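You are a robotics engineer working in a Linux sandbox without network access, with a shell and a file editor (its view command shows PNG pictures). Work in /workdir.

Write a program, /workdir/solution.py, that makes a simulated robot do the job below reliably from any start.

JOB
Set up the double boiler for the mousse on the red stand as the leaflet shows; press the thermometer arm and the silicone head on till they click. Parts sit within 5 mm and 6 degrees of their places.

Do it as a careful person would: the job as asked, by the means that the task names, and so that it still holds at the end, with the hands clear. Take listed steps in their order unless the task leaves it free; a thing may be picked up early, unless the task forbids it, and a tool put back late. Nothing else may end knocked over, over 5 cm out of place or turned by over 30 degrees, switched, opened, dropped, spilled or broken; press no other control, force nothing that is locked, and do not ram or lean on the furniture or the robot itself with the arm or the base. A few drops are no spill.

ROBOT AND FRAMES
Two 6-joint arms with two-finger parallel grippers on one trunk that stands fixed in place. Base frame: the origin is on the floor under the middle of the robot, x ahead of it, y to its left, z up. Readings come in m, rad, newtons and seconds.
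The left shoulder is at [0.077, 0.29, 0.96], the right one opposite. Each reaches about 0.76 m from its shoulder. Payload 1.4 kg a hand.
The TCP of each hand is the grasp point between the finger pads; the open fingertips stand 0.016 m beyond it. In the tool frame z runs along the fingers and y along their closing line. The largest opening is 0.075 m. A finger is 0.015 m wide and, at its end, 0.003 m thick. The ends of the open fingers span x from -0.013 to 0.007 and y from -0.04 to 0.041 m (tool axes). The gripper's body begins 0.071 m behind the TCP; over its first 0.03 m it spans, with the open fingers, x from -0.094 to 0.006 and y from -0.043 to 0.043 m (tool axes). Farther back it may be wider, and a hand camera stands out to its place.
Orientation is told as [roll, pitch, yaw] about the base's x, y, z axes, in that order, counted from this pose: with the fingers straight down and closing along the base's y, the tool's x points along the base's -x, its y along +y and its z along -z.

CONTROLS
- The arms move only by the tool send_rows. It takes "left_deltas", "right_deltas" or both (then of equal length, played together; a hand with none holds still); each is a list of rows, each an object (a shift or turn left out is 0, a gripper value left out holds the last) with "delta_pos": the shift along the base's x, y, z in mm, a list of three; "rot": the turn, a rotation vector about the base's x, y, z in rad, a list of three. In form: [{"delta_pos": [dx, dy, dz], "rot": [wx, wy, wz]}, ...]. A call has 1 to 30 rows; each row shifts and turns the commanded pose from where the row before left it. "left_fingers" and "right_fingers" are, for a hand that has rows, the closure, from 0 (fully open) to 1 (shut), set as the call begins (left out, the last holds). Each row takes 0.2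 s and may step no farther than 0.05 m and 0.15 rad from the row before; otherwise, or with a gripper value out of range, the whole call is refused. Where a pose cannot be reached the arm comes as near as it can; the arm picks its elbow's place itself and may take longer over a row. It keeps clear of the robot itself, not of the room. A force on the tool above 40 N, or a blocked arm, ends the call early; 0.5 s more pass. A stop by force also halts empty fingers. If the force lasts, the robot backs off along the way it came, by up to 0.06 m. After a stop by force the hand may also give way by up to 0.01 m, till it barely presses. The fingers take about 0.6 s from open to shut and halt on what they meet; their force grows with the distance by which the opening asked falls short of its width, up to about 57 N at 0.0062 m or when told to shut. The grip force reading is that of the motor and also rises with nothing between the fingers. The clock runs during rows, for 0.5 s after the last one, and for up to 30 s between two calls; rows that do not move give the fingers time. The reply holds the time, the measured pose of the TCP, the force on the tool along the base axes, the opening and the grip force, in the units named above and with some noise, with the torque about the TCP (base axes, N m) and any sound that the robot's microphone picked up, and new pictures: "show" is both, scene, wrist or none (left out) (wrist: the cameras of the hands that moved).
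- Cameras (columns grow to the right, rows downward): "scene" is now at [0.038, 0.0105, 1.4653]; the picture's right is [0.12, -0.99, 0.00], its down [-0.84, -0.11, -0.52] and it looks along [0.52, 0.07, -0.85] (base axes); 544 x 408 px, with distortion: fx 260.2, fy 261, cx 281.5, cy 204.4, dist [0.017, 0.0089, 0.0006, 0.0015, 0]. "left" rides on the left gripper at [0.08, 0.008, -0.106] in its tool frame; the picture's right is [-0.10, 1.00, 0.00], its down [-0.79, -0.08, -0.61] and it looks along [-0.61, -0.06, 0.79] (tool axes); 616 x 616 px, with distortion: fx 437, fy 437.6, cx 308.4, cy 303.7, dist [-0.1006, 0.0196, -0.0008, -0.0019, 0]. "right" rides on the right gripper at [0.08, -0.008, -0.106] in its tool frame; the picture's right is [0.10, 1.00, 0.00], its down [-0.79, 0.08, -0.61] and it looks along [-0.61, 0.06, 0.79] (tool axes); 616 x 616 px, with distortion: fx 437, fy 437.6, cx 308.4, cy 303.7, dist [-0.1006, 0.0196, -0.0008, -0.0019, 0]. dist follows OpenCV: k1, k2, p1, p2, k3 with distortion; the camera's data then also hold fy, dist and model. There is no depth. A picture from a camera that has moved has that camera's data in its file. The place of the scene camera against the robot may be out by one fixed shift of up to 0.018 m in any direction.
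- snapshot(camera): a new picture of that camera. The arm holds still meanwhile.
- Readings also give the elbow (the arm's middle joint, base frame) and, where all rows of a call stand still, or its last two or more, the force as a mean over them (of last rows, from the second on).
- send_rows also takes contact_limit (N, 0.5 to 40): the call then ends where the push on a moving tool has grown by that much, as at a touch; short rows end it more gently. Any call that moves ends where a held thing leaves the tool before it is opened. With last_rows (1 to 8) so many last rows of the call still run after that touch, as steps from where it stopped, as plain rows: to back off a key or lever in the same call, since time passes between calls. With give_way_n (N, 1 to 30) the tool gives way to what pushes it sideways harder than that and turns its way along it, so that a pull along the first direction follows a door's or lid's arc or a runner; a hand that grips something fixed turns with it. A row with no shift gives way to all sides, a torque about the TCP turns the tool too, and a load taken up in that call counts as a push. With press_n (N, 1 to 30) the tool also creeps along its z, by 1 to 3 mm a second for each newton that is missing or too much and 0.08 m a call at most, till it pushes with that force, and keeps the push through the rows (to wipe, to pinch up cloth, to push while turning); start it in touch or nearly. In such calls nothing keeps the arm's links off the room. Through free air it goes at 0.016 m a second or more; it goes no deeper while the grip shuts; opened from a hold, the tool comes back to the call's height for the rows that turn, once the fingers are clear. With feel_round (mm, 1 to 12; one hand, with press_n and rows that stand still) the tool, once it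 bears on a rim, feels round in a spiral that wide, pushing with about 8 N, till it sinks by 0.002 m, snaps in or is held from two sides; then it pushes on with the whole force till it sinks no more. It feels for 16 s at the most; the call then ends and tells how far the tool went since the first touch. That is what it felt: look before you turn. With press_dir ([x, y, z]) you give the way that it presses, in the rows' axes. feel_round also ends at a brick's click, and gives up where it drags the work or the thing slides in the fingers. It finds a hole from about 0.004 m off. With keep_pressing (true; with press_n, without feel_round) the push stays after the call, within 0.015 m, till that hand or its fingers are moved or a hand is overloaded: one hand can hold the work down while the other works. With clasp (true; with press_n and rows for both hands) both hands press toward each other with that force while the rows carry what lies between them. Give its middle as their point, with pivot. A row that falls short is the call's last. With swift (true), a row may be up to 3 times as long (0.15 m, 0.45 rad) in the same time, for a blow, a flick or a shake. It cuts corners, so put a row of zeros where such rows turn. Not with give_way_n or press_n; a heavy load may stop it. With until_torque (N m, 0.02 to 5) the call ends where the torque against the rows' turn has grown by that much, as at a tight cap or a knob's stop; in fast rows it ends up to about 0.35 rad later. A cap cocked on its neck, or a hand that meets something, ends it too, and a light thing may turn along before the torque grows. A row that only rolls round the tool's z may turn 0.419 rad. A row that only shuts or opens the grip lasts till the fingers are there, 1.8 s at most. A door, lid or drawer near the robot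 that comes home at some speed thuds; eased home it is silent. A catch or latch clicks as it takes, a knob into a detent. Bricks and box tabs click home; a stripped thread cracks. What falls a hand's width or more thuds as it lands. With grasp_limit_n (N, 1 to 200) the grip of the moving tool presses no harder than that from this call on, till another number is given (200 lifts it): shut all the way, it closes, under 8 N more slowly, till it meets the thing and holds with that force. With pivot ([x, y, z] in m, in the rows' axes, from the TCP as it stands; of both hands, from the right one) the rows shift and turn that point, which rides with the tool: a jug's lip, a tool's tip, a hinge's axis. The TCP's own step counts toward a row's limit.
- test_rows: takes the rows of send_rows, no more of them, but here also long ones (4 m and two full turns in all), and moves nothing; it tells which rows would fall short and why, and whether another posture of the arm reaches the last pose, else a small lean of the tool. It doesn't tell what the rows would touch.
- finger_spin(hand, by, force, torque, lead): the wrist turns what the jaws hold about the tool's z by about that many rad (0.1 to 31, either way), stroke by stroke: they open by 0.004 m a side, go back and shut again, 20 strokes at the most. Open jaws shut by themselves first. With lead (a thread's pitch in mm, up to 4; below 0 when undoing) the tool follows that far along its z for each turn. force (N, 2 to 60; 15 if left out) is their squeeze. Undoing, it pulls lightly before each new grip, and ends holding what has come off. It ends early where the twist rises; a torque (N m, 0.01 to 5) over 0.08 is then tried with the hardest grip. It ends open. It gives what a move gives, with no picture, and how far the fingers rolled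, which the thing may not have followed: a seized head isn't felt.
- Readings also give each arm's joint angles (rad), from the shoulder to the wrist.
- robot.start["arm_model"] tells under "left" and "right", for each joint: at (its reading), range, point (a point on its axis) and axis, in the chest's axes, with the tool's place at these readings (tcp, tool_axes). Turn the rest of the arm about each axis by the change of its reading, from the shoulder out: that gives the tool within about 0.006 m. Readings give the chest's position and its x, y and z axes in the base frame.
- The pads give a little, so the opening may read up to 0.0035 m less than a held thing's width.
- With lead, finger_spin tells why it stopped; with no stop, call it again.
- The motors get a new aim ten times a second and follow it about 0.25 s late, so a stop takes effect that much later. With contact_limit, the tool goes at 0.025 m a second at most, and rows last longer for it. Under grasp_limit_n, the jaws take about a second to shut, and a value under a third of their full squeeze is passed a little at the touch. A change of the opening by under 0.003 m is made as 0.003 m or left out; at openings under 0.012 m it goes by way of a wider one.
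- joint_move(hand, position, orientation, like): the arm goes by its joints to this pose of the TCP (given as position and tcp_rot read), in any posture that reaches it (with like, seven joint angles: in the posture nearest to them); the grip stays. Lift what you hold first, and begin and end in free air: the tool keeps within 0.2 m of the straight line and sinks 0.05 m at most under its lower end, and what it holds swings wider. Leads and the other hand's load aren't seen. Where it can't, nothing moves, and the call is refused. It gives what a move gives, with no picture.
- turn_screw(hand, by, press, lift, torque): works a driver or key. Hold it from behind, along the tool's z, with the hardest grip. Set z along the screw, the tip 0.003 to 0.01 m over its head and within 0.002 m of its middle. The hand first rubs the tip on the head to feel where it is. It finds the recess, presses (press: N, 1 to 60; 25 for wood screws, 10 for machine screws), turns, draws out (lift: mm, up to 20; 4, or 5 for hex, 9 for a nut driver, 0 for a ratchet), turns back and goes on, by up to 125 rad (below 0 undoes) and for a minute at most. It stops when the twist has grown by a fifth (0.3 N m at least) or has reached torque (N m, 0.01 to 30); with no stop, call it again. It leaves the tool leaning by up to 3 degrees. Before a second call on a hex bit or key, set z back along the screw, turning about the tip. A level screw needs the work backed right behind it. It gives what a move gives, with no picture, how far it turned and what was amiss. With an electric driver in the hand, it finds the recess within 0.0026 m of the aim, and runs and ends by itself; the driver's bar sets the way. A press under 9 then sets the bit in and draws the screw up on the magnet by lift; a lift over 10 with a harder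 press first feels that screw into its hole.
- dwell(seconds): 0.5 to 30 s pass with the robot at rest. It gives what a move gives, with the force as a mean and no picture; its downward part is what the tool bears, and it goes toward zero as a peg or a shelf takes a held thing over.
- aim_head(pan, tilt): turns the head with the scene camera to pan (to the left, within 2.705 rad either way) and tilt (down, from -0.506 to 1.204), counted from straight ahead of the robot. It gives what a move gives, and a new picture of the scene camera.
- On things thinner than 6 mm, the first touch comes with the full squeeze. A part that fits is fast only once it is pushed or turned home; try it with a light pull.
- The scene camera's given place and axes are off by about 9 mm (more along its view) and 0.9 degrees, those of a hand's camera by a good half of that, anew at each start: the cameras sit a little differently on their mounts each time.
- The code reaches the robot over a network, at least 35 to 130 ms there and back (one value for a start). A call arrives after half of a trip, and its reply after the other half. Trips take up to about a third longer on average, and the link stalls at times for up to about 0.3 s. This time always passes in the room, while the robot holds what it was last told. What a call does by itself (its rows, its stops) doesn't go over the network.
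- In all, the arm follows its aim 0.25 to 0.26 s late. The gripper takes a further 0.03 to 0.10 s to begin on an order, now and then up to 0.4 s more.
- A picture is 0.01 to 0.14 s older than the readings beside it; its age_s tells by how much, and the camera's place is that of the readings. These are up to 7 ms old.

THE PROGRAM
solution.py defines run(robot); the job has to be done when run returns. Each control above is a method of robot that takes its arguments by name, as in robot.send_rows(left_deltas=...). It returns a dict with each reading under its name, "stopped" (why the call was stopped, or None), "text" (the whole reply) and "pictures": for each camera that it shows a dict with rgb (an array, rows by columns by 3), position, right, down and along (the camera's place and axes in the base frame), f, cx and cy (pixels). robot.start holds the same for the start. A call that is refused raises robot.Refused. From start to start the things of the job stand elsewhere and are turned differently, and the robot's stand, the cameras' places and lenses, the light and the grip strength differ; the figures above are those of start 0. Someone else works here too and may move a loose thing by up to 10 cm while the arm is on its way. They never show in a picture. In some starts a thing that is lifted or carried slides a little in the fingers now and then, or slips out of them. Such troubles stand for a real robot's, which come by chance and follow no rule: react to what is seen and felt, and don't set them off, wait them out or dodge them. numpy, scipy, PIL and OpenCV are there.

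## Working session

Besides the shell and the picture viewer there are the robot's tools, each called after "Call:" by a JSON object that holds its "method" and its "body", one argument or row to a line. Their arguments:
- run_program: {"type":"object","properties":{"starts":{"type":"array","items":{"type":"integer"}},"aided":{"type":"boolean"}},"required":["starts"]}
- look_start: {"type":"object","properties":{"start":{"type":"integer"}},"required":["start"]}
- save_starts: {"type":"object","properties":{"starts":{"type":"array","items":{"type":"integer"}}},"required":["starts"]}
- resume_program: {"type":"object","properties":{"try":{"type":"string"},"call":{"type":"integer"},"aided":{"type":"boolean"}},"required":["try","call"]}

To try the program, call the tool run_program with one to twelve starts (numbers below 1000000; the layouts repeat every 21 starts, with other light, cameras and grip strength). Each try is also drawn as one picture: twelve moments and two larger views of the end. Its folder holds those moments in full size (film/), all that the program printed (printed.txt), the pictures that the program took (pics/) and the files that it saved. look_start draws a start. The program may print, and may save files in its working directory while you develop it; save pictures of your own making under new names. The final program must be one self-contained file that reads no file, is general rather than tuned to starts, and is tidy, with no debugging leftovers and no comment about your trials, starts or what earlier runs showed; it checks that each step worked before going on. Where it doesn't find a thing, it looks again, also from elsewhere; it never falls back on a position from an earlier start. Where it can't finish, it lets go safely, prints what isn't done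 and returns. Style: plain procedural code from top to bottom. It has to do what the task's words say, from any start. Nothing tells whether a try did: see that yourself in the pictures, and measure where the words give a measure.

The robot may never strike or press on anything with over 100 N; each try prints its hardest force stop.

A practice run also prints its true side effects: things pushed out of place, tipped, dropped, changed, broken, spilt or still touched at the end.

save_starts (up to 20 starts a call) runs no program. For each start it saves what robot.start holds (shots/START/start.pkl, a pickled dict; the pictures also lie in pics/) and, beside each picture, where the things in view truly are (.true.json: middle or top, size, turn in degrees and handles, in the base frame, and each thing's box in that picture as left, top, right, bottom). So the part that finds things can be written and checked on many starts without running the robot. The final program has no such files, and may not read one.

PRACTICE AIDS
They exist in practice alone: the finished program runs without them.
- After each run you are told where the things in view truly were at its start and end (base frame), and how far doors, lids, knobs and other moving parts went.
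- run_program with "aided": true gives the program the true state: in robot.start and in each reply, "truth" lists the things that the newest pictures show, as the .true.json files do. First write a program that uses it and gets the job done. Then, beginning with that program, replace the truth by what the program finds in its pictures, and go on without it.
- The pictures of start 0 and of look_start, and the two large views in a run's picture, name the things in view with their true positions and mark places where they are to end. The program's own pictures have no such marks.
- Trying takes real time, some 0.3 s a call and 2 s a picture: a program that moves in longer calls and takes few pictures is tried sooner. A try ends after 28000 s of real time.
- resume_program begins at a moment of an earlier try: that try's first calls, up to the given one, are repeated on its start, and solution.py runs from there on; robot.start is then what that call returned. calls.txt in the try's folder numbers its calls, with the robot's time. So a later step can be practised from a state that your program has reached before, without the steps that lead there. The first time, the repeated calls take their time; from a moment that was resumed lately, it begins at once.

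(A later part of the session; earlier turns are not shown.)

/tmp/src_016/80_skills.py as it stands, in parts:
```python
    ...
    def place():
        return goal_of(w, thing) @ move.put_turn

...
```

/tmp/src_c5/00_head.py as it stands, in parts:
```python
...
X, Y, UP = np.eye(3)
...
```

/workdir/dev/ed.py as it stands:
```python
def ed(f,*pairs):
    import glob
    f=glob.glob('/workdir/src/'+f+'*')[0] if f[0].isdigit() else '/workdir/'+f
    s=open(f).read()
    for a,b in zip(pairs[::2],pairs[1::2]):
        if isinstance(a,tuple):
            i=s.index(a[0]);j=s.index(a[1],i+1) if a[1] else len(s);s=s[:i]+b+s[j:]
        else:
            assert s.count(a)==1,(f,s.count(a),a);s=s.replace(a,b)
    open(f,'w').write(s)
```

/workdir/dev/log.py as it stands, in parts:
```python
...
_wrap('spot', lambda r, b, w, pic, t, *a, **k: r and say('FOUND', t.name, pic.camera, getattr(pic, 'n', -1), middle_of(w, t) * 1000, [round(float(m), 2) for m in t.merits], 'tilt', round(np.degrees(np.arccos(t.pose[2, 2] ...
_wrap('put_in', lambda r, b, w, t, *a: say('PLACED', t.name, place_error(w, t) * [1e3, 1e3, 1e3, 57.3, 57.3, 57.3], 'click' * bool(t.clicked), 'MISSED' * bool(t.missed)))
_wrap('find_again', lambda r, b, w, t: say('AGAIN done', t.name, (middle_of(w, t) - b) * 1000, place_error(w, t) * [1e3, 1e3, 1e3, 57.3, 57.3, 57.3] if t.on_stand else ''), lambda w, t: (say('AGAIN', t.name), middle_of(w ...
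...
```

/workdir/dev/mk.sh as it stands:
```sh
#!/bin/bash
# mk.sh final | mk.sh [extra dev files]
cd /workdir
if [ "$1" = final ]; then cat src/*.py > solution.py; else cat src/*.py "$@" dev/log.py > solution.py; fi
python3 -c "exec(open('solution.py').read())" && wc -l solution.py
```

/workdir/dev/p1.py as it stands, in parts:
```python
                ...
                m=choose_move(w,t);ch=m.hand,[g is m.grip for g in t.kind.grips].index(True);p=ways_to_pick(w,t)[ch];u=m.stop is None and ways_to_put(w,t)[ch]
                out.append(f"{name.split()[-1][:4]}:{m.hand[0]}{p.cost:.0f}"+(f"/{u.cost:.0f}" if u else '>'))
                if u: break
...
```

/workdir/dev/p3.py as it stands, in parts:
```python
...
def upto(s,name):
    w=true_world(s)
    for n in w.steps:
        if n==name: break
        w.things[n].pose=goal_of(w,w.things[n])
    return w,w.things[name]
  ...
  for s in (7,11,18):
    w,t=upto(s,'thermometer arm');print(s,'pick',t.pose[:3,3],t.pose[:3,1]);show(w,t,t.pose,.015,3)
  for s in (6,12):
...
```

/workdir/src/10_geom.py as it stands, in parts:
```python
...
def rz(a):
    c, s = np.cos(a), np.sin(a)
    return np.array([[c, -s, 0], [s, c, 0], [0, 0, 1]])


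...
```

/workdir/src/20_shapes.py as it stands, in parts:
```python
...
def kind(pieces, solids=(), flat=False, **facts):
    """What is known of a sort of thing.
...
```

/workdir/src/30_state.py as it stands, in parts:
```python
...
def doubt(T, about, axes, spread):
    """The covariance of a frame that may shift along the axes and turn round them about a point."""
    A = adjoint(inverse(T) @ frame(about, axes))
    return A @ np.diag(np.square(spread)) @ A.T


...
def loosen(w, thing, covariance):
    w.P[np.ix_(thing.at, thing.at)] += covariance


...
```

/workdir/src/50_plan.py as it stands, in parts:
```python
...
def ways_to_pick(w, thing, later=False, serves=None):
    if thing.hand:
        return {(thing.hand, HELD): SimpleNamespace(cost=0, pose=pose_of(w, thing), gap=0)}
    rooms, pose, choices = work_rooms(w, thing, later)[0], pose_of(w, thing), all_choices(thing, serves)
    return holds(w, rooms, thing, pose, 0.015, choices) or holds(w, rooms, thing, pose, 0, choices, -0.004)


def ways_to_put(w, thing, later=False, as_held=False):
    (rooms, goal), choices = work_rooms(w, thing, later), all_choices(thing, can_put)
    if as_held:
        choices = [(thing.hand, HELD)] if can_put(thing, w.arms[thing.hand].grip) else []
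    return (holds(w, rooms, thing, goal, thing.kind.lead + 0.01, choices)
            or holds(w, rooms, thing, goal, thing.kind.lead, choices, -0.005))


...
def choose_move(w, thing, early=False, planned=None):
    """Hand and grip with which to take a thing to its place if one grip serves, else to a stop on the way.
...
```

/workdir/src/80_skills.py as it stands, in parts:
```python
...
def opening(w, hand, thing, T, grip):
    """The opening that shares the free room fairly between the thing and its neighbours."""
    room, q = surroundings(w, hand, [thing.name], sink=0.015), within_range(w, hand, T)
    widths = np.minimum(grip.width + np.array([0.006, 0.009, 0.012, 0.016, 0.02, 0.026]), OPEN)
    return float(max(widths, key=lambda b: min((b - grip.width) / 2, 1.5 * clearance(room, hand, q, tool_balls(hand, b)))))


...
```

```bash
cd /workdir/dev; cat ../src/40*; python3 - <<'E'
from ed import ed
ed('20',"for a in (-0.17, 0.17)]","for a in (-0.45, -0.17, 0.17, 0.45)]")
E
cat > p4.py <<'E'
from p3 import *
for s in eval(sys.argv[1]):
    w,t=upto(s,'thermometer arm');out=[]
    for k in range(3):
        try: m=choose_move(w,t)
        except Setback as e: out.append(str(e));break
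        ch=m.hand,[g is m.grip for g in t.kind.grips].index(True);p=ways_to_pick(w,t)[ch];u=m.stop is None and ways_to_put(w,t)[ch];g=m.grip
        out.append(f"{m.hand[0]} y{g.centre[1]*1000:.0f} a{np.degrees(np.arcsin(g.tool[1,1])):.0f} zy{g.tool[1,2]:.2f} xy{g.tool[1,0]:.2f} {p.cost:.0f}"+(f"/{u.cost:.0f}" if u else '>'))
        if u: break
        t.pose=m.stop
    print(s,*out,sep=' | ')
E
python3 p4.py "range(21)"
```

```text
# ---------------------------------------------------------------- fitting outlines to pictures

WAYS = 12
BODY_ROW = 458


def tones(rgb):
    """Brightness, redness and blueness on a log scale, so that light and shade matter little."""
    mix = np.array([[1 / 3, 1, -0.4], [1 / 3, -1, -0.4], [1 / 3, 0, 0.8]], np.float32)
    return np.log(cv2.GaussianBlur(np.asarray(rgb, np.float32), (0, 0), 0.7) + 25) @ mix


def edge_distances(image):
    """For each direction of edge, every pixel's distance to the nearest such edge; and the grain in grey levels."""
    smooth = cv2.GaussianBlur(image, (0, 0), 0.7)
    gx, gy = cv2.Sobel(smooth, -1, 1, 0) / 8, cv2.Sobel(smooth, -1, 0, 1) / 8
    xx, yy, xy = (gx * gx).sum(2), (gy * gy).sum(2), (gx * gy).sum(2)
    strength, angle = np.sqrt(xx + yy) * np.exp(smooth[..., 0]), np.arctan2(2 * xy, xx - yy) / 2
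    grain = max(np.median(np.linalg.norm(image - smooth, axis=2) * np.exp(smooth[..., 0])), 0.15)
    gx, gy = [(20 * strength * f(angle) / grain).astype(np.int16) for f in (np.cos, np.sin)]
    edge = cv2.Canny(gx, gy, 70, 115, L2gradient=True) > 0
    maps = [~(edge & (np.abs(np.cos(angle - k * np.pi / WAYS)) > np.cos(0.3))) for k in range(WAYS)]
    return np.stack([cv2.distanceTransform(m.astype(np.uint8), cv2.DIST_L2, 3) for m in maps]), grain


def study(shot, camera):
    image = tones(shot["rgb"])[:None if camera == "scene" else BODY_ROW]
    far, grain = edge_distances(image)
    return SimpleNamespace(camera=camera, image=image, far=far, grain=grain, told=read_camera(shot), dist=shot["dist"],
                           focal=np.array([shot["f"], shot["fy"]]), centre=np.array([shot["cx"], shot["cy"]]))


def photograph(w, *cameras):
    """Pictures of the scene camera or of the hands' cameras, taken at rest together with fresh readings."""
    still = {"left" if camera == "scene" else camera: [{"delta_pos": [0, 0, 0]}] for camera in cameras}
    reply = send(w, still, show="scene" if "scene" in cameras else "wrist")
    return [study(reply["pictures"][camera], camera) for camera in cameras]


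def project(pic, points):
    z = np.maximum(points[..., 2], 1e-3)
    x, y = points[..., 0] / z, points[..., 1] / z
    r = np.minimum(x * x + y * y, 3)
    k1, k2, p1, p2 = pic.dist[:4]
    scale = 1 + r * (k1 + k2 * r)
    return np.stack([x * scale + 2 * p1 * x * y + p2 * (r + 2 * x * x),
                     y * scale + 2 * p2 * x * y + p1 * (r + 2 * y * y)], -1) * pic.focal + pic.centre


def behind(hulls, eye, points, grow, mouth=None):
    """Which points the hulls hide from the eye; a mouth (radius, height) lets it look inside."""
    hidden = np.zeros(len(points), bool)
    for faces in hulls:
        a, b = faces[:, :3] @ eye + faces[:, 3] - grow, points @ faces[:, :3].T + faces[:, 3] - grow
        i = np.flatnonzero(~((a > 0) & (b > 0)).any(1))
        share = a / (a - b[i] + 1e-12)
        hidden[i] |= np.where(a > 0, share, 0).max(1) < np.where(b[i] > 0, share, 1).min(1)
    if mouth:
        crossing = points + (eye - points) * (mouth[1] - points[:, 2:]) / (eye[2] - points[:, 2:])
        hidden &= (np.maximum(np.hypot(*points.T[:2]), np.hypot(*crossing.T[:2])) > mouth[0]) | (points[:, 2] < 0.002)
    return hidden


def blockers(w, pic, but=None):
    """The things, fingers and arms that may hide a thing from a camera, in its frame. Only large things show through glass."""
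    to_camera = inverse(camera_pose(w, pic))
    shapes = [(shape, to_camera @ pose_of(w, thing), None if but and but.kind.glass else shape.mouth or shape.glass)
              for thing in known(w) for shape in [thing.kind]
              if thing is not but and (not shape.glass or (but and but.kind.radius < 0.07))]
    balls = []
    for hand, arm in w.arms.items():
        shapes.append((finger_shape(round(arm.width, 3)), to_camera @ tool_pose(w, hand), None))
        if hand != pic.camera:
            balls.append(arm_balls(hand, true_joints(w, hand), tool_balls(hand, OPEN)[:23]))
    balls = np.vstack(balls)
    return shapes, np.c_[apply(to_camera, balls[:, :3]), balls[:, 3]]


def in_sight(pic, points, blocking=((), np.zeros((0, 4)))):
    pixels = project(pic, points)
    seen = (points[:, 2] > 0.02) & (pixels > 4).all(1) & (pixels < np.array(pic.image.shape[1::-1]) - 5).all(1)
    rays = unit(points)
    for shape, T, mouth in blocking[0]:
        near = seen & (np.linalg.norm(np.cross(rays, apply(T, shape.middle)), axis=1) < shape.radius + 0.06)
        seen[near] = ~behind(shape.screens, inverse(T)[:3, 3], apply(inverse(T), points[near]), 0.0007, mouth)
    middles, radii = blocking[1][:, :3], blocking[1][:, 3]
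    along = rays @ middles.T
    covered = (along > 0) & (along < np.linalg.norm(points, axis=1)[:, None])
    return seen & ~(covered & ((middles ** 2).sum(1) - along ** 2 < radii ** 2)).any(1)


def showing(shape, eye):
    """The edge samples that show from a place in the shape's frame; inner edges count for less than the outline."""
    edges = shape.edges
    toward = unit(eye - edges[:, :3])
    first, second = (toward * edges[:, 6:9]).sum(1), (toward * edges[:, 9:12]).sum(1)
    outline = (first > 0) != (second > 0)
    keep = outline | ((edges[:, 12] > 0) & (first > 0.12) & (second > 0.12))
    edges = edges[keep]
    edges[~outline[keep], 13] *= 0.4
    return edges[~behind(shape.hulls, eye, edges[:, :3], -0.0004, shape.mouth)]


def imaged(pic, edges, T):
    """Pixels, normals and lengths of edge samples, and how the pixels move with the frame."""
    points = apply(T, edges[:, :3])
    pixels = project(pic, points)
    D = np.stack([(project(pic, points + 1e-5 * T[:3, k]) - pixels) / 1e-5 for k in range(3)], -1)
    along = np.einsum("nij,nj->ni", D, edges[:, 3:6])
    moves = np.concatenate([D, np.cross(edges[:, None, :3], D)], 2)
    return pixels, unit(along) @ [[0, 1], [-1, 0]], np.linalg.norm(along, axis=1) * edges[:, 13], moves


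def telling(normals, lengths, moves, covariance):
    """Shares of the samples in a score: those that alone pin some motion down count for more."""
    J = np.einsum("ni,nij->nj", normals, moves)
    lever = lengths * (J @ np.linalg.inv(J.T @ (J * lengths[:, None]) / 300 + np.linalg.inv(covariance)) * J).sum(1)
    return 0.6 * lengths / lengths.sum() + 0.4 * lever / lever.sum()


def rough_fit(rng, pic, edges, T, covariance):
    """Searches the likely frames for the one whose outline lies nearest to edges of the same direction."""
    pixels, normals, lengths, moves = imaged(pic, edges, T)
    k = np.searchsorted(np.cumsum(telling(normals, lengths, moves, covariance)), (np.arange(160) + 0.5) / 160)
    way = np.round(np.arctan2(normals[k, 1], normals[k, 0]) / np.pi * WAYS).astype(int) % WAYS
    L = np.linalg.cholesky(covariance)
    _, reach, modes = np.linalg.svd((moves[k] @ L).reshape(-1, 6) / np.sqrt(len(k)), full_matrices=False)
    L = L @ modes.T
    shifts = (moves[k] @ L).reshape(-1, 6).T
    tries = rng.normal(size=(int(np.clip(100 * reach[0], 300, 2000)), 6)) * (reach > reach[0] / 4)
    slack = max(reach[0] / 5, 1.5)
    while True:
        at = (pixels[k] + 0.5 + (tries @ shifts).reshape(len(tries), -1, 2)).astype(int)
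        far = pic.far[way, np.clip(at[..., 1], 0, pic.far.shape[1] - 1), np.clip(at[..., 0], 0, pic.far.shape[2] - 1)]
        score = (1 / (1 + (far / max(slack, 1.2)) ** 2)).mean(1) - 0.003 * (tries ** 2).sum(1)
        tries = np.repeat(tries[np.argsort(-score)[:30]], 12, 0)
        if slack < 0.5:
            return T @ twist(L @ tries[0])
        tries[1:] += rng.normal(size=tries[1:].shape) * np.minimum(0.6 * slack / (reach + 1e-9), 0.6)
        slack *= 0.8


def nearest_edges(pic, pixels, normals, reach):
    """How far along each normal the likeliest edge lies; far out where there is none."""
    steps = np.arange(-reach - 1, reach + 1.01, 0.5)
    profile = 0
    for aside in (-1.5, 0, 1.5):
        at = ((pixels + aside * normals @ [[0, 1], [-1, 0]])[:, None] + steps[:, None] * normals[:, None]).astype("f4")
        profile = profile + cv2.remap(pic.image, at, None, cv2.INTER_CUBIC, borderMode=cv2.BORDER_REPLICATE) / 3
    change = profile[:, 2:] - profile[:, :-2]
    slope = np.linalg.norm(change, axis=2)
    crisp = np.linalg.norm(change[:, 1:-1] - change.mean(1, keepdims=True), axis=2) * np.exp(profile[:, 2:-2, 0])
    a, b, c, steps = slope[:, :-2], slope[:, 1:-1], slope[:, 2:], steps[2:-2]
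    merit = ((b >= a) & (b > c) & (crisp > 3.5 * pic.grain)) * np.sqrt(b) / (1 + (2 * steps / reach) ** 2)
    best = np.arange(len(pixels)), merit.argmax(1)
    a, b, c = a[best], b[best], c[best]
    return np.where(merit[best] > 0, steps[best[1]] + 0.25 * (a - c) / np.minimum(a - 2 * b + c, -1e-9), 99)


def fine_fit(pic, edges, T, expected, covariance):
    """Draws an outline onto the edges beside it; gives the frame, the share that matches and what was learnt."""
    prior = np.linalg.inv(covariance)
    for reach in (4, 3, 2, 2):
        pixels, normals, lengths, moves = imaged(pic, edges, T)
        J = np.einsum("ni,nij->nj", normals, moves)
        offsets = nearest_edges(pic, pixels, normals, reach)
        step, change = np.zeros(6), untwist(inverse(expected) @ T)
        for _ in range(4):
            weighted = J.T * lengths / 10 / (1 + ((offsets - J @ step) / (0.35 * reach)) ** 2) ** 2
            step = np.linalg.solve(weighted @ J + prior, weighted @ offsets - prior @ change)
        T = T @ twist(step)
    change = untwist(inverse(expected) @ T)
    hits = np.clip(1.6 - np.abs(offsets - J @ step), 0, 1)
    by_direction = np.linalg.solve((normals.T * lengths) @ normals + np.eye(2), (normals.T * lengths * hits) @ normals)
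    hits *= telling(normals, lengths, moves, covariance)
    return SimpleNamespace(T=T, change=change, information=weighted @ J, surprise=change @ prior @ change, hits=hits,
                           pixels=pixels, match=hits.sum(), weakest=np.linalg.eigvals(by_direction).real.min())


def fit(rng, pic, shape, expected, covariance, blocking=((), np.zeros((0, 4))), tries=2, least=0.25):
    """The best fit of a shape near an expected frame (camera axes), or None if too little of it is in sight."""
    def sighted(T):
        edges = showing(shape, inverse(T)[:3, 3])
        seen = in_sight(pic, apply(T, edges[:, :3]), blocking)
        return edges[seen], edges[seen, 13].sum() / edges[:, 13].sum()

    edges, share = sighted(expected)
    if share < least:
        return None
    fits = [(fine_fit(pic, edges, expected, expected, covariance), share)]
    for _ in range(tries):
        if max(found.match for found, _ in fits) > 0.9:
            break
        T = rough_fit(rng, pic, edges, expected, covariance)
        there, share = sighted(T)
        if share > 0.7 * least:
            fits.append((fine_fit(pic, there, rough_fit(rng, pic, there, T, covariance / 9), expected, covariance), share))
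    best, best.share = max(fits, key=lambda pair: pair[0].match - 0.004 * pair[0].surprise)
    return best


def sighting(w, pic, thing, leeway=0, **options):
    """Fits a thing where the filter expects it, with more leeway if given."""
    pose, camera = pose_of(w, thing), camera_pose(w, pic)
    A = adjoint(inverse(pose)) @ (thing_sway(w, thing) - camera_sway(w, pic))
    middle = apply(pose, thing.kind.middle)
    blur = np.linalg.norm(middle - camera[:3, 3]) * 0.35 / pic.focal[0]
    axes = turn_onto(UP, unit(middle - camera[:3, 3]))
    spread = [blur, blur, blur * (2 + 0.12 / thing.kind.radius)] + [0.001 + blur / thing.kind.radius] * 3
    covariance = A @ w.P @ A.T + doubt(pose, middle, axes, spread) + leeway
    found = fit(w.rng, pic, thing.kind, inverse(camera) @ pose, covariance, blockers(w, pic, thing), **options)
    if found:
        found.A, found.covariance = A, covariance
    return found


def observe(w, pic, thing, leeway=None, **options):
    """Takes a picture's word on a thing. Gives the share of it that is in sight, below zero if it is not there.

    With leeway, the thing is taken to have moved within it if it then fits clearly better.
    """
    found = sighting(w, pic, thing, **options)
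    if found is None:
        return 0
    if leeway is not None and (found.match < 0.85 or found.surprise > 15):
        moved = sighting(w, pic, thing, leeway, **options)
        gain = 0.05 + 0.03 / moved.share - 0.004 * found.surprise
        if moved.match > max(thing.kind.match + 0.05, found.match + gain) and moved.surprise < 35:
            found = moved
            loosen(w, thing, leeway)
    if found.match < thing.kind.match or found.surprise > 35:
        return -found.share * np.clip(10 * (thing.kind.match - found.match), 0.3, 1)
    correct(w, found.A, found.covariance, found.change, found.information)
    return found.share * (found.weakest > 0.3)


def observe_fingers(w, pic):
    """Learns from the outline of the fingers how a hand's camera sits on its mount."""
    arm = w.arms[pic.camera]
    mount = camera_mount(w, pic.camera)
    A = np.zeros((6, len(w.x)))
    A[:, arm.at + MOUNT] = -adjoint(mount)
    covariance = A @ w.P @ A.T + np.diag([0.0003] * 3 + [0.006] * 3) ** 2
    found = fit(w.rng, pic, finger_shape(round(arm.width, 3)), inverse(mount), covariance, tries=8)
    if found and found.match > 0.6:
        correct(w, A, covariance, found.change, found.information)
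        return True
    return False


0 | r y1 a0 zy0.09 xy-1.00 1> | l y75 a26 zy-0.64 xy0.64 3/3
1 | r y1 a0 zy0.26 xy-0.97 1/3
2 | r y1 a0 zy0.64 xy-0.77 1/3
3 | l y15 a0 zy-0.71 xy0.71 2/3
4 | r y15 a0 zy0.64 xy-0.77 2/3
5 | r y75 a26 zy0.69 xy-0.58 5/3
6 | r y1 a0 zy0.71 xy-0.71 3> | l y75 a26 zy-0.64 xy0.64 4/4
7 | r y75 a-26 zy0.58 xy-0.69 4> | l y1 a0 zy-0.64 xy0.77 1/3
8 | r y1 a0 zy0.34 xy-0.94 1/3
9 | l y1 a0 zy-0.71 xy0.71 1/4
10 | r y75 a26 zy0.69 xy-0.58 5/4
11 | r y75 a-26 zy0.64 xy-0.64 5> | r y1 a0 zy0.57 xy-0.82 1/3
12 | l y1 a0 zy0.50 xy-0.87 2> | l y75 a26 zy-0.64 xy0.64 4/4
13 | l y1 a0 zy-0.42 xy0.91 1/3
14 | l y15 a0 zy-0.71 xy0.71 2/3
15 | r y1 a0 zy0.26 xy-0.97 1> | l y1 a0 zy-0.57 xy0.82 1/3
16 | l y1 a0 zy-0.42 xy0.91 1/3
17 | r y75 a26 zy0.64 xy-0.64 7/3
18 | r y75 a-26 zy0.58 xy-0.69 7> | l y1 a0 zy-0.34 xy0.94 1/3
19 | r y1 a0 zy0.71 xy-0.71 2/5
20 | r y75 a26 zy0.69 xy-0.58 5/4
```

```bash
cd /workdir/dev; python3 - <<'E'
from ed import ed
ed('20',
'''def grips(centre, closing, down, past, width, cost=0.0, pitches=range(-40, 51, 5), best=15):''',
'''def grips(centre, closing, down, past, width, cost=0.0, pitches=range(-40, 51, 5), best=15, final=True):''',
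'''    The fingertips end `past` mm below the centre.
''','''    The fingertips end `past` mm below the centre. Only a final grip serves to put the thing in its place.
''',
'''                                         cost=cost + ((pitch - best) / 50) ** 2))''',
'''                                         cost=cost + ((pitch - best) / 50) ** 2, final=final, swing=0.0))''',
'''which it may be let go on the way; lead: how deep it goes into its place; stem: how much of it the fingers must
    leave free for that; play: how far off it may be on entering; press: the push that seats it; floor: the height at
    which a utensil usually lies; mouth and glass: radius and height of a vessel's opening.''',
'''which it may be let go on the way; lead: how deep it goes into its place; play: how far off it may be on entering;
    press: the push that seats it; floor: the height at which a utensil usually lies; mouth and glass: radius and
    height of a vessel's opening.''',
"lead=0.0, stem=0.0, play","lead=0.0, play",
'''def catalogue():''','''def skew_grips():
    """Grips askew on the round end of the thermometer arm. Fingers that shut over its bar swing it round."""
    found = []
    for skew in (-0.45, -0.17, 0.17, 0.45):
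        for grip in grips((0, 75.3, 7), rz(skew) @ X, -UP, 5, 20.6, 5):
            grip.final = abs(skew) < 0.2 or grip.tool[1, 2] < -0.3
            grip.swing = abs(skew) / 3
            found.append(grip)
    return found


def catalogue():''',
'''                  + [grips((0, 75.3, 7), rz(a) @ X, -UP, 5, 20.6, 5) for a in (-0.45, -0.17, 0.17, 0.45)]
                  + [grips((0, y, 7), UP, down, 7, 14, y / 7) for y in (22, 35) for down in (X, -X)], []),''',
'''                  + [grips((0, y, 7), UP, down, 7, 14, y / 7) for y in (22, 35) for down in (X, -X)], skew_grips()),''',
"4, 3, 4, pitches=[15])","4, 3, 4, pitches=[15], final=False)",
"lead=0.094, stem=0.094,","lead=0.094,")
ed('50','''    return grip.centre[2] > thing.kind.stem''','''    return grip.final''')
ed('80','''    thing.handled = True
    arm.held,''','''    loosen(w, thing, doubt(np.eye(4), grip.centre, np.eye(3), [0] * 5 + [grip.swing]))
    thing.handled = True
    arm.held,''')
E
python3 p4.py "[0,5,6,7,10,11,12,14,17,18,20]"
```

```text
0 | r y1 a0 zy0.09 xy-1.00 1> | l y75 a26 zy-0.64 xy0.64 3/3
5 | r y15 a0 zy0.77 xy-0.64 4/5
6 | r y1 a0 zy0.71 xy-0.71 3> | l y75 a26 zy-0.64 xy0.64 4/4
7 | r y75 a-26 zy0.64 xy-0.64 4> | r y1 a0 zy0.57 xy-0.82 1/3
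10 | r y1 a0 zy0.17 xy-0.98 1> | l y75 a26 zy-0.64 xy0.64 4/3
11 | r y75 a-26 zy0.64 xy-0.64 5> | r y1 a0 zy0.57 xy-0.82 1/3
12 | l y1 a0 zy0.50 xy-0.87 2> | l y75 a26 zy-0.64 xy0.64 4/4
14 | l y15 a0 zy-0.71 xy0.71 2/3
17 | r y1 a0 zy0.64 xy0.77 7/5
18 | r y75 a-26 zy0.58 xy-0.69 7> | r y1 a0 zy0.64 xy-0.77 1/3
20 | r y1 a0 zy0.17 xy-0.98 1> | l y1 a0 zy-0.71 xy0.71 1/3
```

```bash
cd /workdir; sed -i "s/_wrap('put_in'/_wrap('seat'/" dev/log.py; cat dev/fb.py; cat dev/tr.sh; dev/mk.sh dev/fb.py
```

```text
# ==== development: compare the survey with the truth, and mend it so that the try can go on
_NAME={'pot stand':'stand','small steel pot':'pot','small glass bowl':'bowl','yolk cup':'cup','chocolate chunk':'chunk','thermometer arm':'thermometer arm','dial thermometer':'thermometer','spatula handle':'spatula handle','silicone head':'silicone head','beech spatula':'beech spatula','utensil rest':'rest','chocolate platter':'platter','double boiler leaflet':'leaflet'}
def _truepose(k,t):
    y=np.radians(t['yaw']);R=rz(y+np.pi/2);mid=np.array([0,0,t['size'][2]/2])
    if k in('spatula handle','silicone head','beech spatula'): R=R@ry(np.radians(t['tilt']))
    if k=='thermometer arm': mid[1]=.0385
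    if k=='thermometer': R=rz(y)@ry(np.radians(t['tilt']))
    return frame(t['centre']-R@mid,R)
_find=find
def find(w,wanted):
    _find(w,wanted)
    if len(wanted)==1: return
    out={}
    for e in LOG:
        cur={}
        for t in e.get('truth') or []:
            if t['name'] in _NAME: cur.setdefault(_NAME[t['name']],[]).append(t)
        for k,v in cur.items():
            if len(v)>=len(out.get(k,[])): out[k]=v
    if not out: return
    G=w.things['stand'].pose@inverse(_truepose('stand',out['stand'][0]))
    for t in w.things.values():
        k=t.name.rstrip(' 123')
        if k not in out: continue
        P=[G@_truepose(k,u) for u in out[k]];d=lambda u,T:np.linalg.norm(middle_of(w,u)-apply(T,t.kind.middle)) if u.pose is not None else 9
        if min(d(t,T) for T in P)>(.03 if k=='leaflet' else .012):
            say('WRONG',t.name,round(1000*min(d(t,T) for T in P)),t.merits);print('WRONG',t.name)
            T=max(P,key=lambda T:min(d(u,T) for u in w.things.values() if u.kind is t.kind));t.pose=None;t.merits=[]
            for _ in range(3):
                if t.pose is None:
                    pic=look_down(w,apply(T,t.kind.middle),np.array([0.27,0.33])+t.kind.radius)
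                    if pic: take_stock(w,pic,[t]);confirm(w,[t])
            if t.pose is None: set_pose(w,t,T,np.eye(6)*1e-5);t.merits=[.9,.9];say('SEEDED',t.name)
#!/bin/bash
# tr.sh RUN_START [from-call] [to-call] [all] : trace, without sightings unless "all"
f=$(printf "/workdir/runs/%03d_start%s/trace.txt" ${1%_*} ${1#*_})
awk -v a=${2:-0} -v b=${3:-99999} '{n=substr($1,2)+0; if(n>=a&&n<=b)print}' $f | if [ "$4" = all ]; then cat; elif [ -n "$4" ]; then grep -E "$4"; else grep -v "see \|settle"; fi | sed 's/  */ /g;s/\[ /[/g;s/\. /  /g;s/ t[0-9]* / /;s/  */ /g;s/thermometer/th/;s/spatula/sp/' | cut -c1-${W:-170}
2145 solution.py
```

Call:
{"method": "run_program", "body": {
  "starts": [29,32,34,35,36,37,38,39],
  "aided": true
}}

```text
start 29: the program ran to its end; ended at 890 s after 398 calls; force stops 0; side effects: none; picture: runs/023_start29/film.png
truly, at the start (base frame, m): pot stand middle [0.472, -0.018, 0.821], turned -92.0 degrees; small steel pot middle [0.388, 0.315, 0.776], turned -93.0 degrees; small glass bowl middle [0.665, 0.294, 0.773], turned 87.0 degrees; chocolate chunk middle [0.272, 0.29, 0.748], turned -11.0 degrees; chocolate chunk middle [0.336, -0.21, 0.748], turned 138.0 degrees; chocolate chunk middle [0.324, -0.149, 0.748], turned 14.0 degrees; yolk cup middle [0.29, 0.131, 0.761], turned -75.0 degrees; beech spatula middle [0.396, -0.471, 0.763], turned -92.0 degrees; spatula handle middle [0.403, -0.412, 0.764], turned -92.0 degrees; dial thermometer middle [0.542, -0.341, 0.755], turned 85.0 degrees; silicone head middle [0.34, -0.338, 0.765], turned -92.0 degrees; thermometer arm middle [0.438, -0.342, 0.755], turned 178.0 degrees; chocolate platter middle [0.316, -0.017, 0.744], turned -98.0 degrees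; utensil rest middle [0.409, -0.404, 0.793], turned -92.0 degrees; door lever middle [0.139, 0.472, 1.021], turned to -0.0 degrees (shut 0.0, open 40.0)
truly, at the end (base frame, m): pot stand middle [0.472, -0.018, 0.821], turned -92.0 degrees; small steel pot middle [0.473, 0.065, 0.784], turned 88.0 degrees; small glass bowl middle [0.472, 0.065, 0.815], turned 85.0 degrees; chocolate chunk middle [0.493, 0.053, 0.795], turned -123.0 degrees; chocolate chunk middle [0.455, 0.054, 0.795], turned -152.0 degrees; chocolate chunk middle [0.475, 0.087, 0.795], turned -2.0 degrees; yolk cup middle [0.428, -0.114, 0.769], turned -98.0 degrees; beech spatula middle [0.522, -0.087, 0.863], turned -92.0 degrees; spatula handle middle [0.52, -0.151, 0.837], turned -92.0 degrees; dial thermometer middle [0.475, 0.03, 0.867], turned -113.0 degrees; silicone head middle [0.52, -0.151, 0.936], turned -93.0 degrees; thermometer arm middle [0.473, -0.007, 0.897], turned -92.0 degrees; door lever middle [0.139, 0.472, 1.021], turned to -0.0 degrees (shut 0.0, open 40.0); utensil rest middle [0.409, -0.404, 0.793], turned -92.0 degrees; chocolate platter middle [0.316, -0.017, 0.744], turned -98.0 degrees
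truly, parts that move: door lever turns from 0 (shut) to 40 (open) degrees: -0 at the start, -0 to -0 on the way, -0 at the end; door turns from 0 (shut) to 100 (open) degrees: 0 at the start, 0 to 0 on the way, 0 at the end
The double boiler is set up.

start 32: the program ran to its end; ended at 921 s after 429 calls; force stops 0; side effects: none; picture: runs/023_start32/film.png
truly, at the start (base frame, m): pot stand middle [0.483, -0.008, 0.821], turned -90.0 degrees; small steel pot middle [0.362, 0.345, 0.776], turned -90.0 degrees; small glass bowl middle [0.59, 0.337, 0.773], turned -142.0 degrees; chocolate chunk middle [0.356, -0.027, 0.756], turned 23.0 degrees; chocolate chunk middle [0.339, -0.153, 0.748], turned -2.0 degrees; chocolate chunk middle [0.279, 0.115, 0.748], turned 123.0 degrees; yolk cup middle [0.347, 0.161, 0.761], turned 154.0 degrees; beech spatula middle [0.458, -0.398, 0.763], turned -89.0 degrees; spatula handle middle [0.461, -0.338, 0.764], turned -89.0 degrees; dial thermometer middle [0.522, -0.223, 0.759], turned 171.0 degrees; silicone head middle [0.394, -0.268, 0.765], turned -89.0 degrees; thermometer arm middle [0.626, -0.348, 0.751], turned 107.0 degrees; chocolate platter middle [0.338, -0.027, 0.744], turned -84.0 degrees; utensil rest middle [0.467, -0.33, 0.793], turned -89.0 degrees; door lever middle [0.139, 0.522, 1.021], turned to -0.0 degrees (shut 0.0, open 40.0)
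truly, at the end (base frame, m): pot stand middle [0.483, -0.008, 0.821], turned -90.0 degrees; small steel pot middle [0.482, 0.076, 0.784], turned 91.0 degrees; small glass bowl middle [0.482, 0.075, 0.815], turned -161.0 degrees; chocolate chunk middle [0.503, 0.064, 0.795], turned 59.0 degrees; chocolate chunk middle [0.482, 0.098, 0.795], turned 0.0 degrees; chocolate chunk middle [0.464, 0.065, 0.795], turned 30.0 degrees; yolk cup middle [0.442, -0.105, 0.769], turned 68.0 degrees; beech spatula middle [0.539, -0.076, 0.863], turned -90.0 degrees; spatula handle middle [0.536, -0.14, 0.837], turned -89.0 degrees; dial thermometer middle [0.482, 0.039, 0.867], turned 180.0 degrees; silicone head middle [0.536, -0.14, 0.936], turned -89.0 degrees; thermometer arm middle [0.483, 0.003, 0.897], turned -90.0 degrees; door lever middle [0.139, 0.522, 1.021], turned to -0.0 degrees (shut 0.0, open 40.0); utensil rest middle [0.466, -0.33, 0.793], turned -89.0 degrees; chocolate platter middle [0.338, -0.027, 0.744], turned -84.0 degrees
truly, parts that move: door lever turns from 0 (shut) to 40 (open) degrees: -0 at the start, -0 to -0 on the way, -0 at the end
the cup is not where it was
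no grip reaches the thermometer arm
The double boiler is set up.

start 34: the program ran to its end; ended at 1008 s after 476 calls; force stops 0; side effects: none; picture: runs/023_start34/film.png
truly, at the start (base frame, m): pot stand middle [0.477, 0.076, 0.821], turned -85.0 degrees; small steel pot middle [0.381, 0.441, 0.776], turned -89.0 degrees; small glass bowl middle [0.677, 0.422, 0.773], turned 10.0 degrees; chocolate chunk middle [0.266, 0.396, 0.748], turned -12.0 degrees; chocolate chunk middle [0.33, -0.057, 0.748], turned 166.0 degrees; chocolate chunk middle [0.329, 0.147, 0.756], turned -110.0 degrees; yolk cup middle [0.292, 0.22, 0.761], turned 23.0 degrees; beech spatula middle [0.452, -0.3, 0.763], turned -91.0 degrees; spatula handle middle [0.457, -0.24, 0.764], turned -91.0 degrees; dial thermometer middle [0.604, -0.19, 0.755], turned -54.0 degrees; silicone head middle [0.393, -0.167, 0.765], turned -91.0 degrees; thermometer arm middle [0.313, 0.006, 0.755], turned -153.0 degrees; utensil rest middle [0.463, -0.232, 0.793], turned -91.0 degrees; chocolate platter middle [0.328, 0.075, 0.744], turned -91.0 degrees
truly, at the end (base frame, m): pot stand middle [0.477, 0.076, 0.821], turned -85.0 degrees; small steel pot middle [0.471, 0.158, 0.784], turned 95.0 degrees; small glass bowl middle [0.472, 0.158, 0.815], turned 11.0 degrees; chocolate chunk middle [0.452, 0.146, 0.795], turned -57.0 degrees; chocolate chunk middle [0.468, 0.182, 0.795], turned 93.0 degrees; chocolate chunk middle [0.493, 0.149, 0.795], turned 154.0 degrees; yolk cup middle [0.444, -0.024, 0.769], turned -12.0 degrees; beech spatula middle [0.532, 0.013, 0.863], turned -86.0 degrees; spatula handle middle [0.54, -0.052, 0.837], turned 93.0 degrees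; dial thermometer middle [0.474, 0.124, 0.867], turned 95.0 degrees; silicone head middle [0.54, -0.052, 0.936], turned -88.0 degrees; thermometer arm middle [0.477, 0.087, 0.897], turned -86.0 degrees; utensil rest middle [0.463, -0.232, 0.793], turned -91.0 degrees; chocolate platter middle [0.328, 0.075, 0.744], turned -91.0 degrees
truly, parts that move: door lever turns from 0 (shut) to 40 (open) degrees: -0 at the start, -0 to -0 on the way, -0 at the end
the thermometer lies differently
the spatula handle slipped out of the fingers
the spatula handle slipped out of the fingers
The double boiler is set up.

start 35: the program ran to its end; ended at 999 s after 453 calls; force stops 0; side effects: none; picture: runs/023_start35/film.png
truly, at the start (base frame, m): pot stand middle [0.56, 0.085, 0.821], turned -83.0 degrees; small steel pot middle [0.42, 0.489, 0.776], turned -44.0 degrees; small glass bowl middle [0.697, 0.44, 0.773], turned -127.0 degrees; chocolate chunk middle [0.554, 0.313, 0.748], turned -34.0 degrees; chocolate chunk middle [0.349, 0.23, 0.748], turned 175.0 degrees; chocolate chunk middle [0.338, 0.05, 0.755], turned 32.0 degrees; yolk cup middle [0.351, 0.301, 0.761], turned 40.0 degrees; beech spatula middle [0.466, -0.292, 0.763], turned -97.0 degrees; spatula handle middle [0.471, -0.237, 0.764], turned -109.0 degrees; dial thermometer middle [0.588, -0.266, 0.758], turned 98.0 degrees; silicone head middle [0.411, -0.155, 0.765], turned -93.0 degrees; thermometer arm middle [0.374, -0.057, 0.747], turned -40.0 degrees; chocolate platter middle [0.373, 0.1, 0.744], turned -90.0 degrees; utensil rest middle [0.48, -0.222, 0.793], turned -93.0 degrees
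truly, at the end (base frame, m): pot stand middle [0.56, 0.085, 0.821], turned -83.0 degrees; small steel pot middle [0.552, 0.167, 0.784], turned -84.0 degrees; small glass bowl middle [0.552, 0.165, 0.815], turned -123.0 degrees; chocolate chunk middle [0.53, 0.154, 0.795], turned 37.0 degrees; chocolate chunk middle [0.547, 0.188, 0.795], turned 7.0 degrees; chocolate chunk middle [0.571, 0.159, 0.795], turned 155.0 degrees; yolk cup middle [0.532, -0.016, 0.769], turned 89.0 degrees; beech spatula middle [0.62, 0.024, 0.863], turned -83.0 degrees; spatula handle middle [0.627, -0.04, 0.837], turned -84.0 degrees; dial thermometer middle [0.554, 0.132, 0.867], turned 58.0 degrees; silicone head middle [0.627, -0.04, 0.936], turned -83.0 degrees; thermometer arm middle [0.559, 0.096, 0.897], turned -83.0 degrees; utensil rest middle [0.48, -0.222, 0.793], turned -93.0 degrees; door lever middle [0.189, 0.622, 1.021], turned to -0.0 degrees (shut 0.0, open 40.0); chocolate platter middle [0.373, 0.1, 0.744], turned -90.0 degrees
truly, parts that move: door lever turns from 0 (shut) to 40 (open) degrees: -0 at the start, -0 to -0 on the way, -0 at the end
WRONG chunk 3
The double boiler is set up.

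start 36: the program ran to its end; ended at 1015 s after 474 calls; force stops 0; side effects: none; picture: runs/023_start36/film.png
truly, at the start (base frame, m): pot stand middle [0.488, 0.102, 0.821], turned -80.0 degrees; small steel pot middle [0.353, 0.436, 0.776], turned 59.0 degrees; small glass bowl middle [0.61, 0.451, 0.773], turned -148.0 degrees; chocolate chunk middle [0.299, -0.077, 0.748], turned 9.0 degrees; chocolate chunk middle [0.31, 0.171, 0.756], turned -141.0 degrees; chocolate chunk middle [0.287, 0.003, 0.752], turned 26.0 degrees; yolk cup middle [0.315, 0.271, 0.761], turned 110.0 degrees; beech spatula middle [0.434, -0.318, 0.763], turned -92.0 degrees; spatula handle middle [0.441, -0.258, 0.764], turned -92.0 degrees; dial thermometer middle [0.585, -0.268, 0.755], turned 115.0 degrees; silicone head middle [0.378, -0.184, 0.765], turned -92.0 degrees; thermometer arm middle [0.458, -0.177, 0.755], turned 106.0 degrees; chocolate platter middle [0.323, 0.1, 0.744], turned -90.0 degrees; utensil rest middle [0.447, -0.25, 0.793], turned -92.0 degrees
truly, at the end (base frame, m): pot stand middle [0.488, 0.102, 0.821], turned -80.0 degrees; small steel pot middle [0.474, 0.184, 0.784], turned -81.0 degrees; small glass bowl middle [0.475, 0.183, 0.815], turned -152.0 degrees; chocolate chunk middle [0.47, 0.206, 0.795], turned 10.0 degrees; chocolate chunk middle [0.495, 0.176, 0.795], turned 160.0 degrees; chocolate chunk middle [0.456, 0.17, 0.795], turned -140.0 degrees; yolk cup middle [0.464, -0.001, 0.769], turned 84.0 degrees; beech spatula middle [0.556, 0.045, 0.863], turned -80.0 degrees; spatula handle middle [0.563, -0.019, 0.837], turned -80.0 degrees; dial thermometer middle [0.48, 0.149, 0.867], turned 170.0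 degrees; silicone head middle [0.563, -0.019, 0.936], turned -81.0 degrees; thermometer arm middle [0.487, 0.113, 0.897], turned -80.0 degrees; utensil rest middle [0.447, -0.251, 0.793], turned -92.0 degrees; chocolate platter middle [0.323, 0.1, 0.744], turned -90.0 degrees; door lever middle [0.139, 0.622, 1.021], turned to -0.0 degrees (shut 0.0, open 40.0)
truly, parts that move: door lever turns from 0 (shut) to 40 (open) degrees: -0 at the start, -0 to -0 on the way, -0 at the end
The double boiler is set up.

start 37: the program ran to its end; ended at 1117 s after 488 calls; force stops 0; side effects: none; picture: runs/023_start37/film.png
truly, at the start (base frame, m): pot stand middle [0.423, 0.142, 0.821], turned -90.0 degrees; small steel pot middle [0.294, 0.532, 0.776], turned 50.0 degrees; small glass bowl middle [0.553, 0.46, 0.773], turned 94.0 degrees; chocolate chunk middle [0.543, 0.23, 0.748], turned 77.0 degrees; chocolate chunk middle [0.282, 0.169, 0.756], turned 178.0 degrees; chocolate chunk middle [0.234, 0.199, 0.756], turned 138.0 degrees; yolk cup middle [0.257, 0.287, 0.761], turned -96.0 degrees; beech spatula middle [0.401, -0.268, 0.763], turned -85.0 degrees; spatula handle middle [0.4, -0.208, 0.764], turned -85.0 degrees; dial thermometer middle [0.52, -0.2, 0.765], turned -43.0 degrees; silicone head middle [0.329, -0.142, 0.765], turned -85.0 degrees; thermometer arm middle [0.23, -0.135, 0.747], turned -89.0 degrees; chocolate platter middle [0.256, 0.144, 0.744], turned -85.0 degrees; utensil rest middle [0.405, -0.199, 0.793], turned -85.0 degrees; double boiler leaflet middle [0.677, 0.15, 0.873], turned -90.0 degrees
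truly, at the end (base frame, m): pot stand middle [0.423, 0.142, 0.821], turned -90.0 degrees; small steel pot middle [0.423, 0.225, 0.784], turned -91.0 degrees; small glass bowl middle [0.423, 0.225, 0.815], turned 17.0 degrees; chocolate chunk middle [0.401, 0.212, 0.795], turned 119.0 degrees; chocolate chunk middle [0.423, 0.247, 0.795], turned 179.0 degrees; chocolate chunk middle [0.443, 0.212, 0.795], turned -122.0 degrees; yolk cup middle [0.382, 0.045, 0.769], turned 180.0 degrees; beech spatula middle [0.475, 0.074, 0.863], turned -90.0 degrees; spatula handle middle [0.474, 0.01, 0.837], turned -90.0 degrees; dial thermometer middle [0.422, 0.189, 0.867], turned 65.0 degrees; silicone head middle [0.474, 0.01, 0.936], turned -90.0 degrees; thermometer arm middle [0.423, 0.153, 0.897], turned -90.0 degrees; utensil rest middle [0.405, -0.199, 0.793], turned -85.0 degrees; chocolate platter middle [0.256, 0.144, 0.744], turned -85.0 degrees; double boiler leaflet middle [0.677, 0.15, 0.873], turned -90.0 degrees
truly, parts that move: door lever turns from 0 (shut) to 40 (open) degrees: -0 at the start, -0 to -0 on the way, -0 at the end
WRONG leaflet
WRONG spatula handle
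WRONG chunk 3
the fingers did not get hold of the chunk 2
the chunk 2 lies differently
The double boiler is set up.

start 38: the program ran to its end; ended at 939 s after 442 calls; force stops 0; side effects: none; picture: runs/023_start38/film.png
truly, at the start (base frame, m): pot stand middle [0.544, -0.018, 0.821], turned -86.0 degrees; small steel pot middle [0.478, 0.304, 0.776], turned 177.0 degrees; small glass bowl middle [0.696, 0.362, 0.773], turned 171.0 degrees; chocolate chunk middle [0.347, 0.085, 0.756], turned -164.0 degrees; chocolate chunk middle [0.385, -0.051, 0.756], turned 175.0 degrees; chocolate chunk middle [0.315, -0.018, 0.748], turned -3.0 degrees; yolk cup middle [0.375, 0.152, 0.761], turned -81.0 degrees; beech spatula middle [0.552, -0.411, 0.763], turned -90.0 degrees; spatula handle middle [0.556, -0.351, 0.764], turned -90.0 degrees; dial thermometer middle [0.696, -0.327, 0.759], turned 5.0 degrees; silicone head middle [0.49, -0.279, 0.765], turned -90.0 degrees; thermometer arm middle [0.405, -0.345, 0.747], turned -88.0 degrees; chocolate platter middle [0.373, 0.0, 0.744], turned -90.0 degrees; utensil rest middle [0.562, -0.343, 0.793], turned -90.0 degrees
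truly, at the end (base frame, m): pot stand middle [0.544, -0.018, 0.821], turned -86.0 degrees; small steel pot middle [0.539, 0.065, 0.784], turned 93.0 degrees; small glass bowl middle [0.538, 0.065, 0.815], turned 168.0 degrees; chocolate chunk middle [0.519, 0.052, 0.795], turned -146.0 degrees; chocolate chunk middle [0.535, 0.086, 0.795], turned -176.0 degrees; chocolate chunk middle [0.56, 0.053, 0.795], turned 64.0 degrees; yolk cup middle [0.511, -0.118, 0.769], turned -99.0 degrees; beech spatula middle [0.601, -0.081, 0.863], turned -86.0 degrees; spatula handle middle [0.603, -0.146, 0.837], turned -86.0 degrees; dial thermometer middle [0.542, 0.03, 0.867], turned 155.0 degrees; silicone head middle [0.599, -0.147, 0.936], turned -87.0 degrees; thermometer arm middle [0.544, -0.007, 0.897], turned -86.0 degrees; door lever middle [0.189, 0.522, 1.021], turned to -0.0 degrees (shut 0.0, open 40.0); utensil rest middle [0.564, -0.343, 0.793], turned -90.0 degrees; chocolate platter middle [0.374, 0.0, 0.744], turned -90.0 degrees
truly, parts that move: door lever turns from 0 (shut) to 40 (open) degrees: -0 at the start, -0 to -0 on the way, -0 at the end
Not done: spatula handle, silicone head

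start 39: the program ran to its end; ended at 1016 s after 473 calls; force stops 0; side effects: none; picture: runs/023_start39/film.png
truly, at the start (base frame, m): pot stand middle [0.447, 0.129, 0.821], turned -94.0 degrees; small steel pot middle [0.317, 0.453, 0.776], turned 178.0 degrees; small glass bowl middle [0.563, 0.429, 0.773], turned 25.0 degrees; chocolate chunk middle [0.247, -0.08, 0.748], turned -150.0 degrees; chocolate chunk middle [0.238, 0.121, 0.753], turned 97.0 degrees; chocolate chunk middle [0.304, -0.031, 0.748], turned -71.0 degrees; yolk cup middle [0.257, 0.293, 0.761], turned 32.0 degrees; beech spatula middle [0.357, -0.296, 0.763], turned -90.0 degrees; spatula handle middle [0.36, -0.236, 0.764], turned -90.0 degrees; dial thermometer middle [0.418, -0.134, 0.755], turned -14.0 degrees; silicone head middle [0.294, -0.166, 0.765], turned -90.0 degrees; thermometer arm middle [0.654, -0.16, 0.747], turned 158.0 degrees; chocolate platter middle [0.279, 0.123, 0.744], turned -96.0 degrees; utensil rest middle [0.366, -0.228, 0.793], turned -90.0 degrees; double boiler leaflet middle [0.677, 0.1, 0.873], turned -90.0 degrees
truly, at the end (base frame, m): pot stand middle [0.447, 0.129, 0.821], turned -94.0 degrees; small steel pot middle [0.452, 0.213, 0.784], turned 86.0 degrees; small glass bowl middle [0.453, 0.214, 0.815], turned -79.0 degrees; chocolate chunk middle [0.475, 0.196, 0.795], turned -34.0 degrees; chocolate chunk middle [0.433, 0.202, 0.795], turned 116.0 degrees; chocolate chunk middle [0.455, 0.235, 0.795], turned -95.0 degrees; yolk cup middle [0.398, 0.033, 0.769], turned 30.0 degrees; beech spatula middle [0.495, 0.059, 0.863], turned -95.0 degrees; spatula handle middle [0.49, -0.006, 0.837], turned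 -95.0 degrees; dial thermometer middle [0.451, 0.176, 0.867], turned 147.0 degrees; silicone head middle [0.49, -0.006, 0.936], turned -94.0 degrees; thermometer arm middle [0.448, 0.14, 0.897], turned -94.0 degrees; utensil rest middle [0.366, -0.228, 0.793], turned -90.0 degrees; chocolate platter middle [0.279, 0.123, 0.744], turned -96.0 degrees; door lever middle [0.089, 0.622, 1.021], turned to -0.0 degrees (shut 0.0, open 40.0); double boiler leaflet middle [0.677, 0.1, 0.873], turned -90.0 degrees
truly, parts that move: door lever turns from 0 (shut) to 40 (open) degrees: -0 at the start, -0 to -0 on the way, -0 at the end
the pot is not where it was
the left arm was stopped on its way
the chunk 2 lies differently
the thermometer arm lies differently
The double boiler is set up.
```

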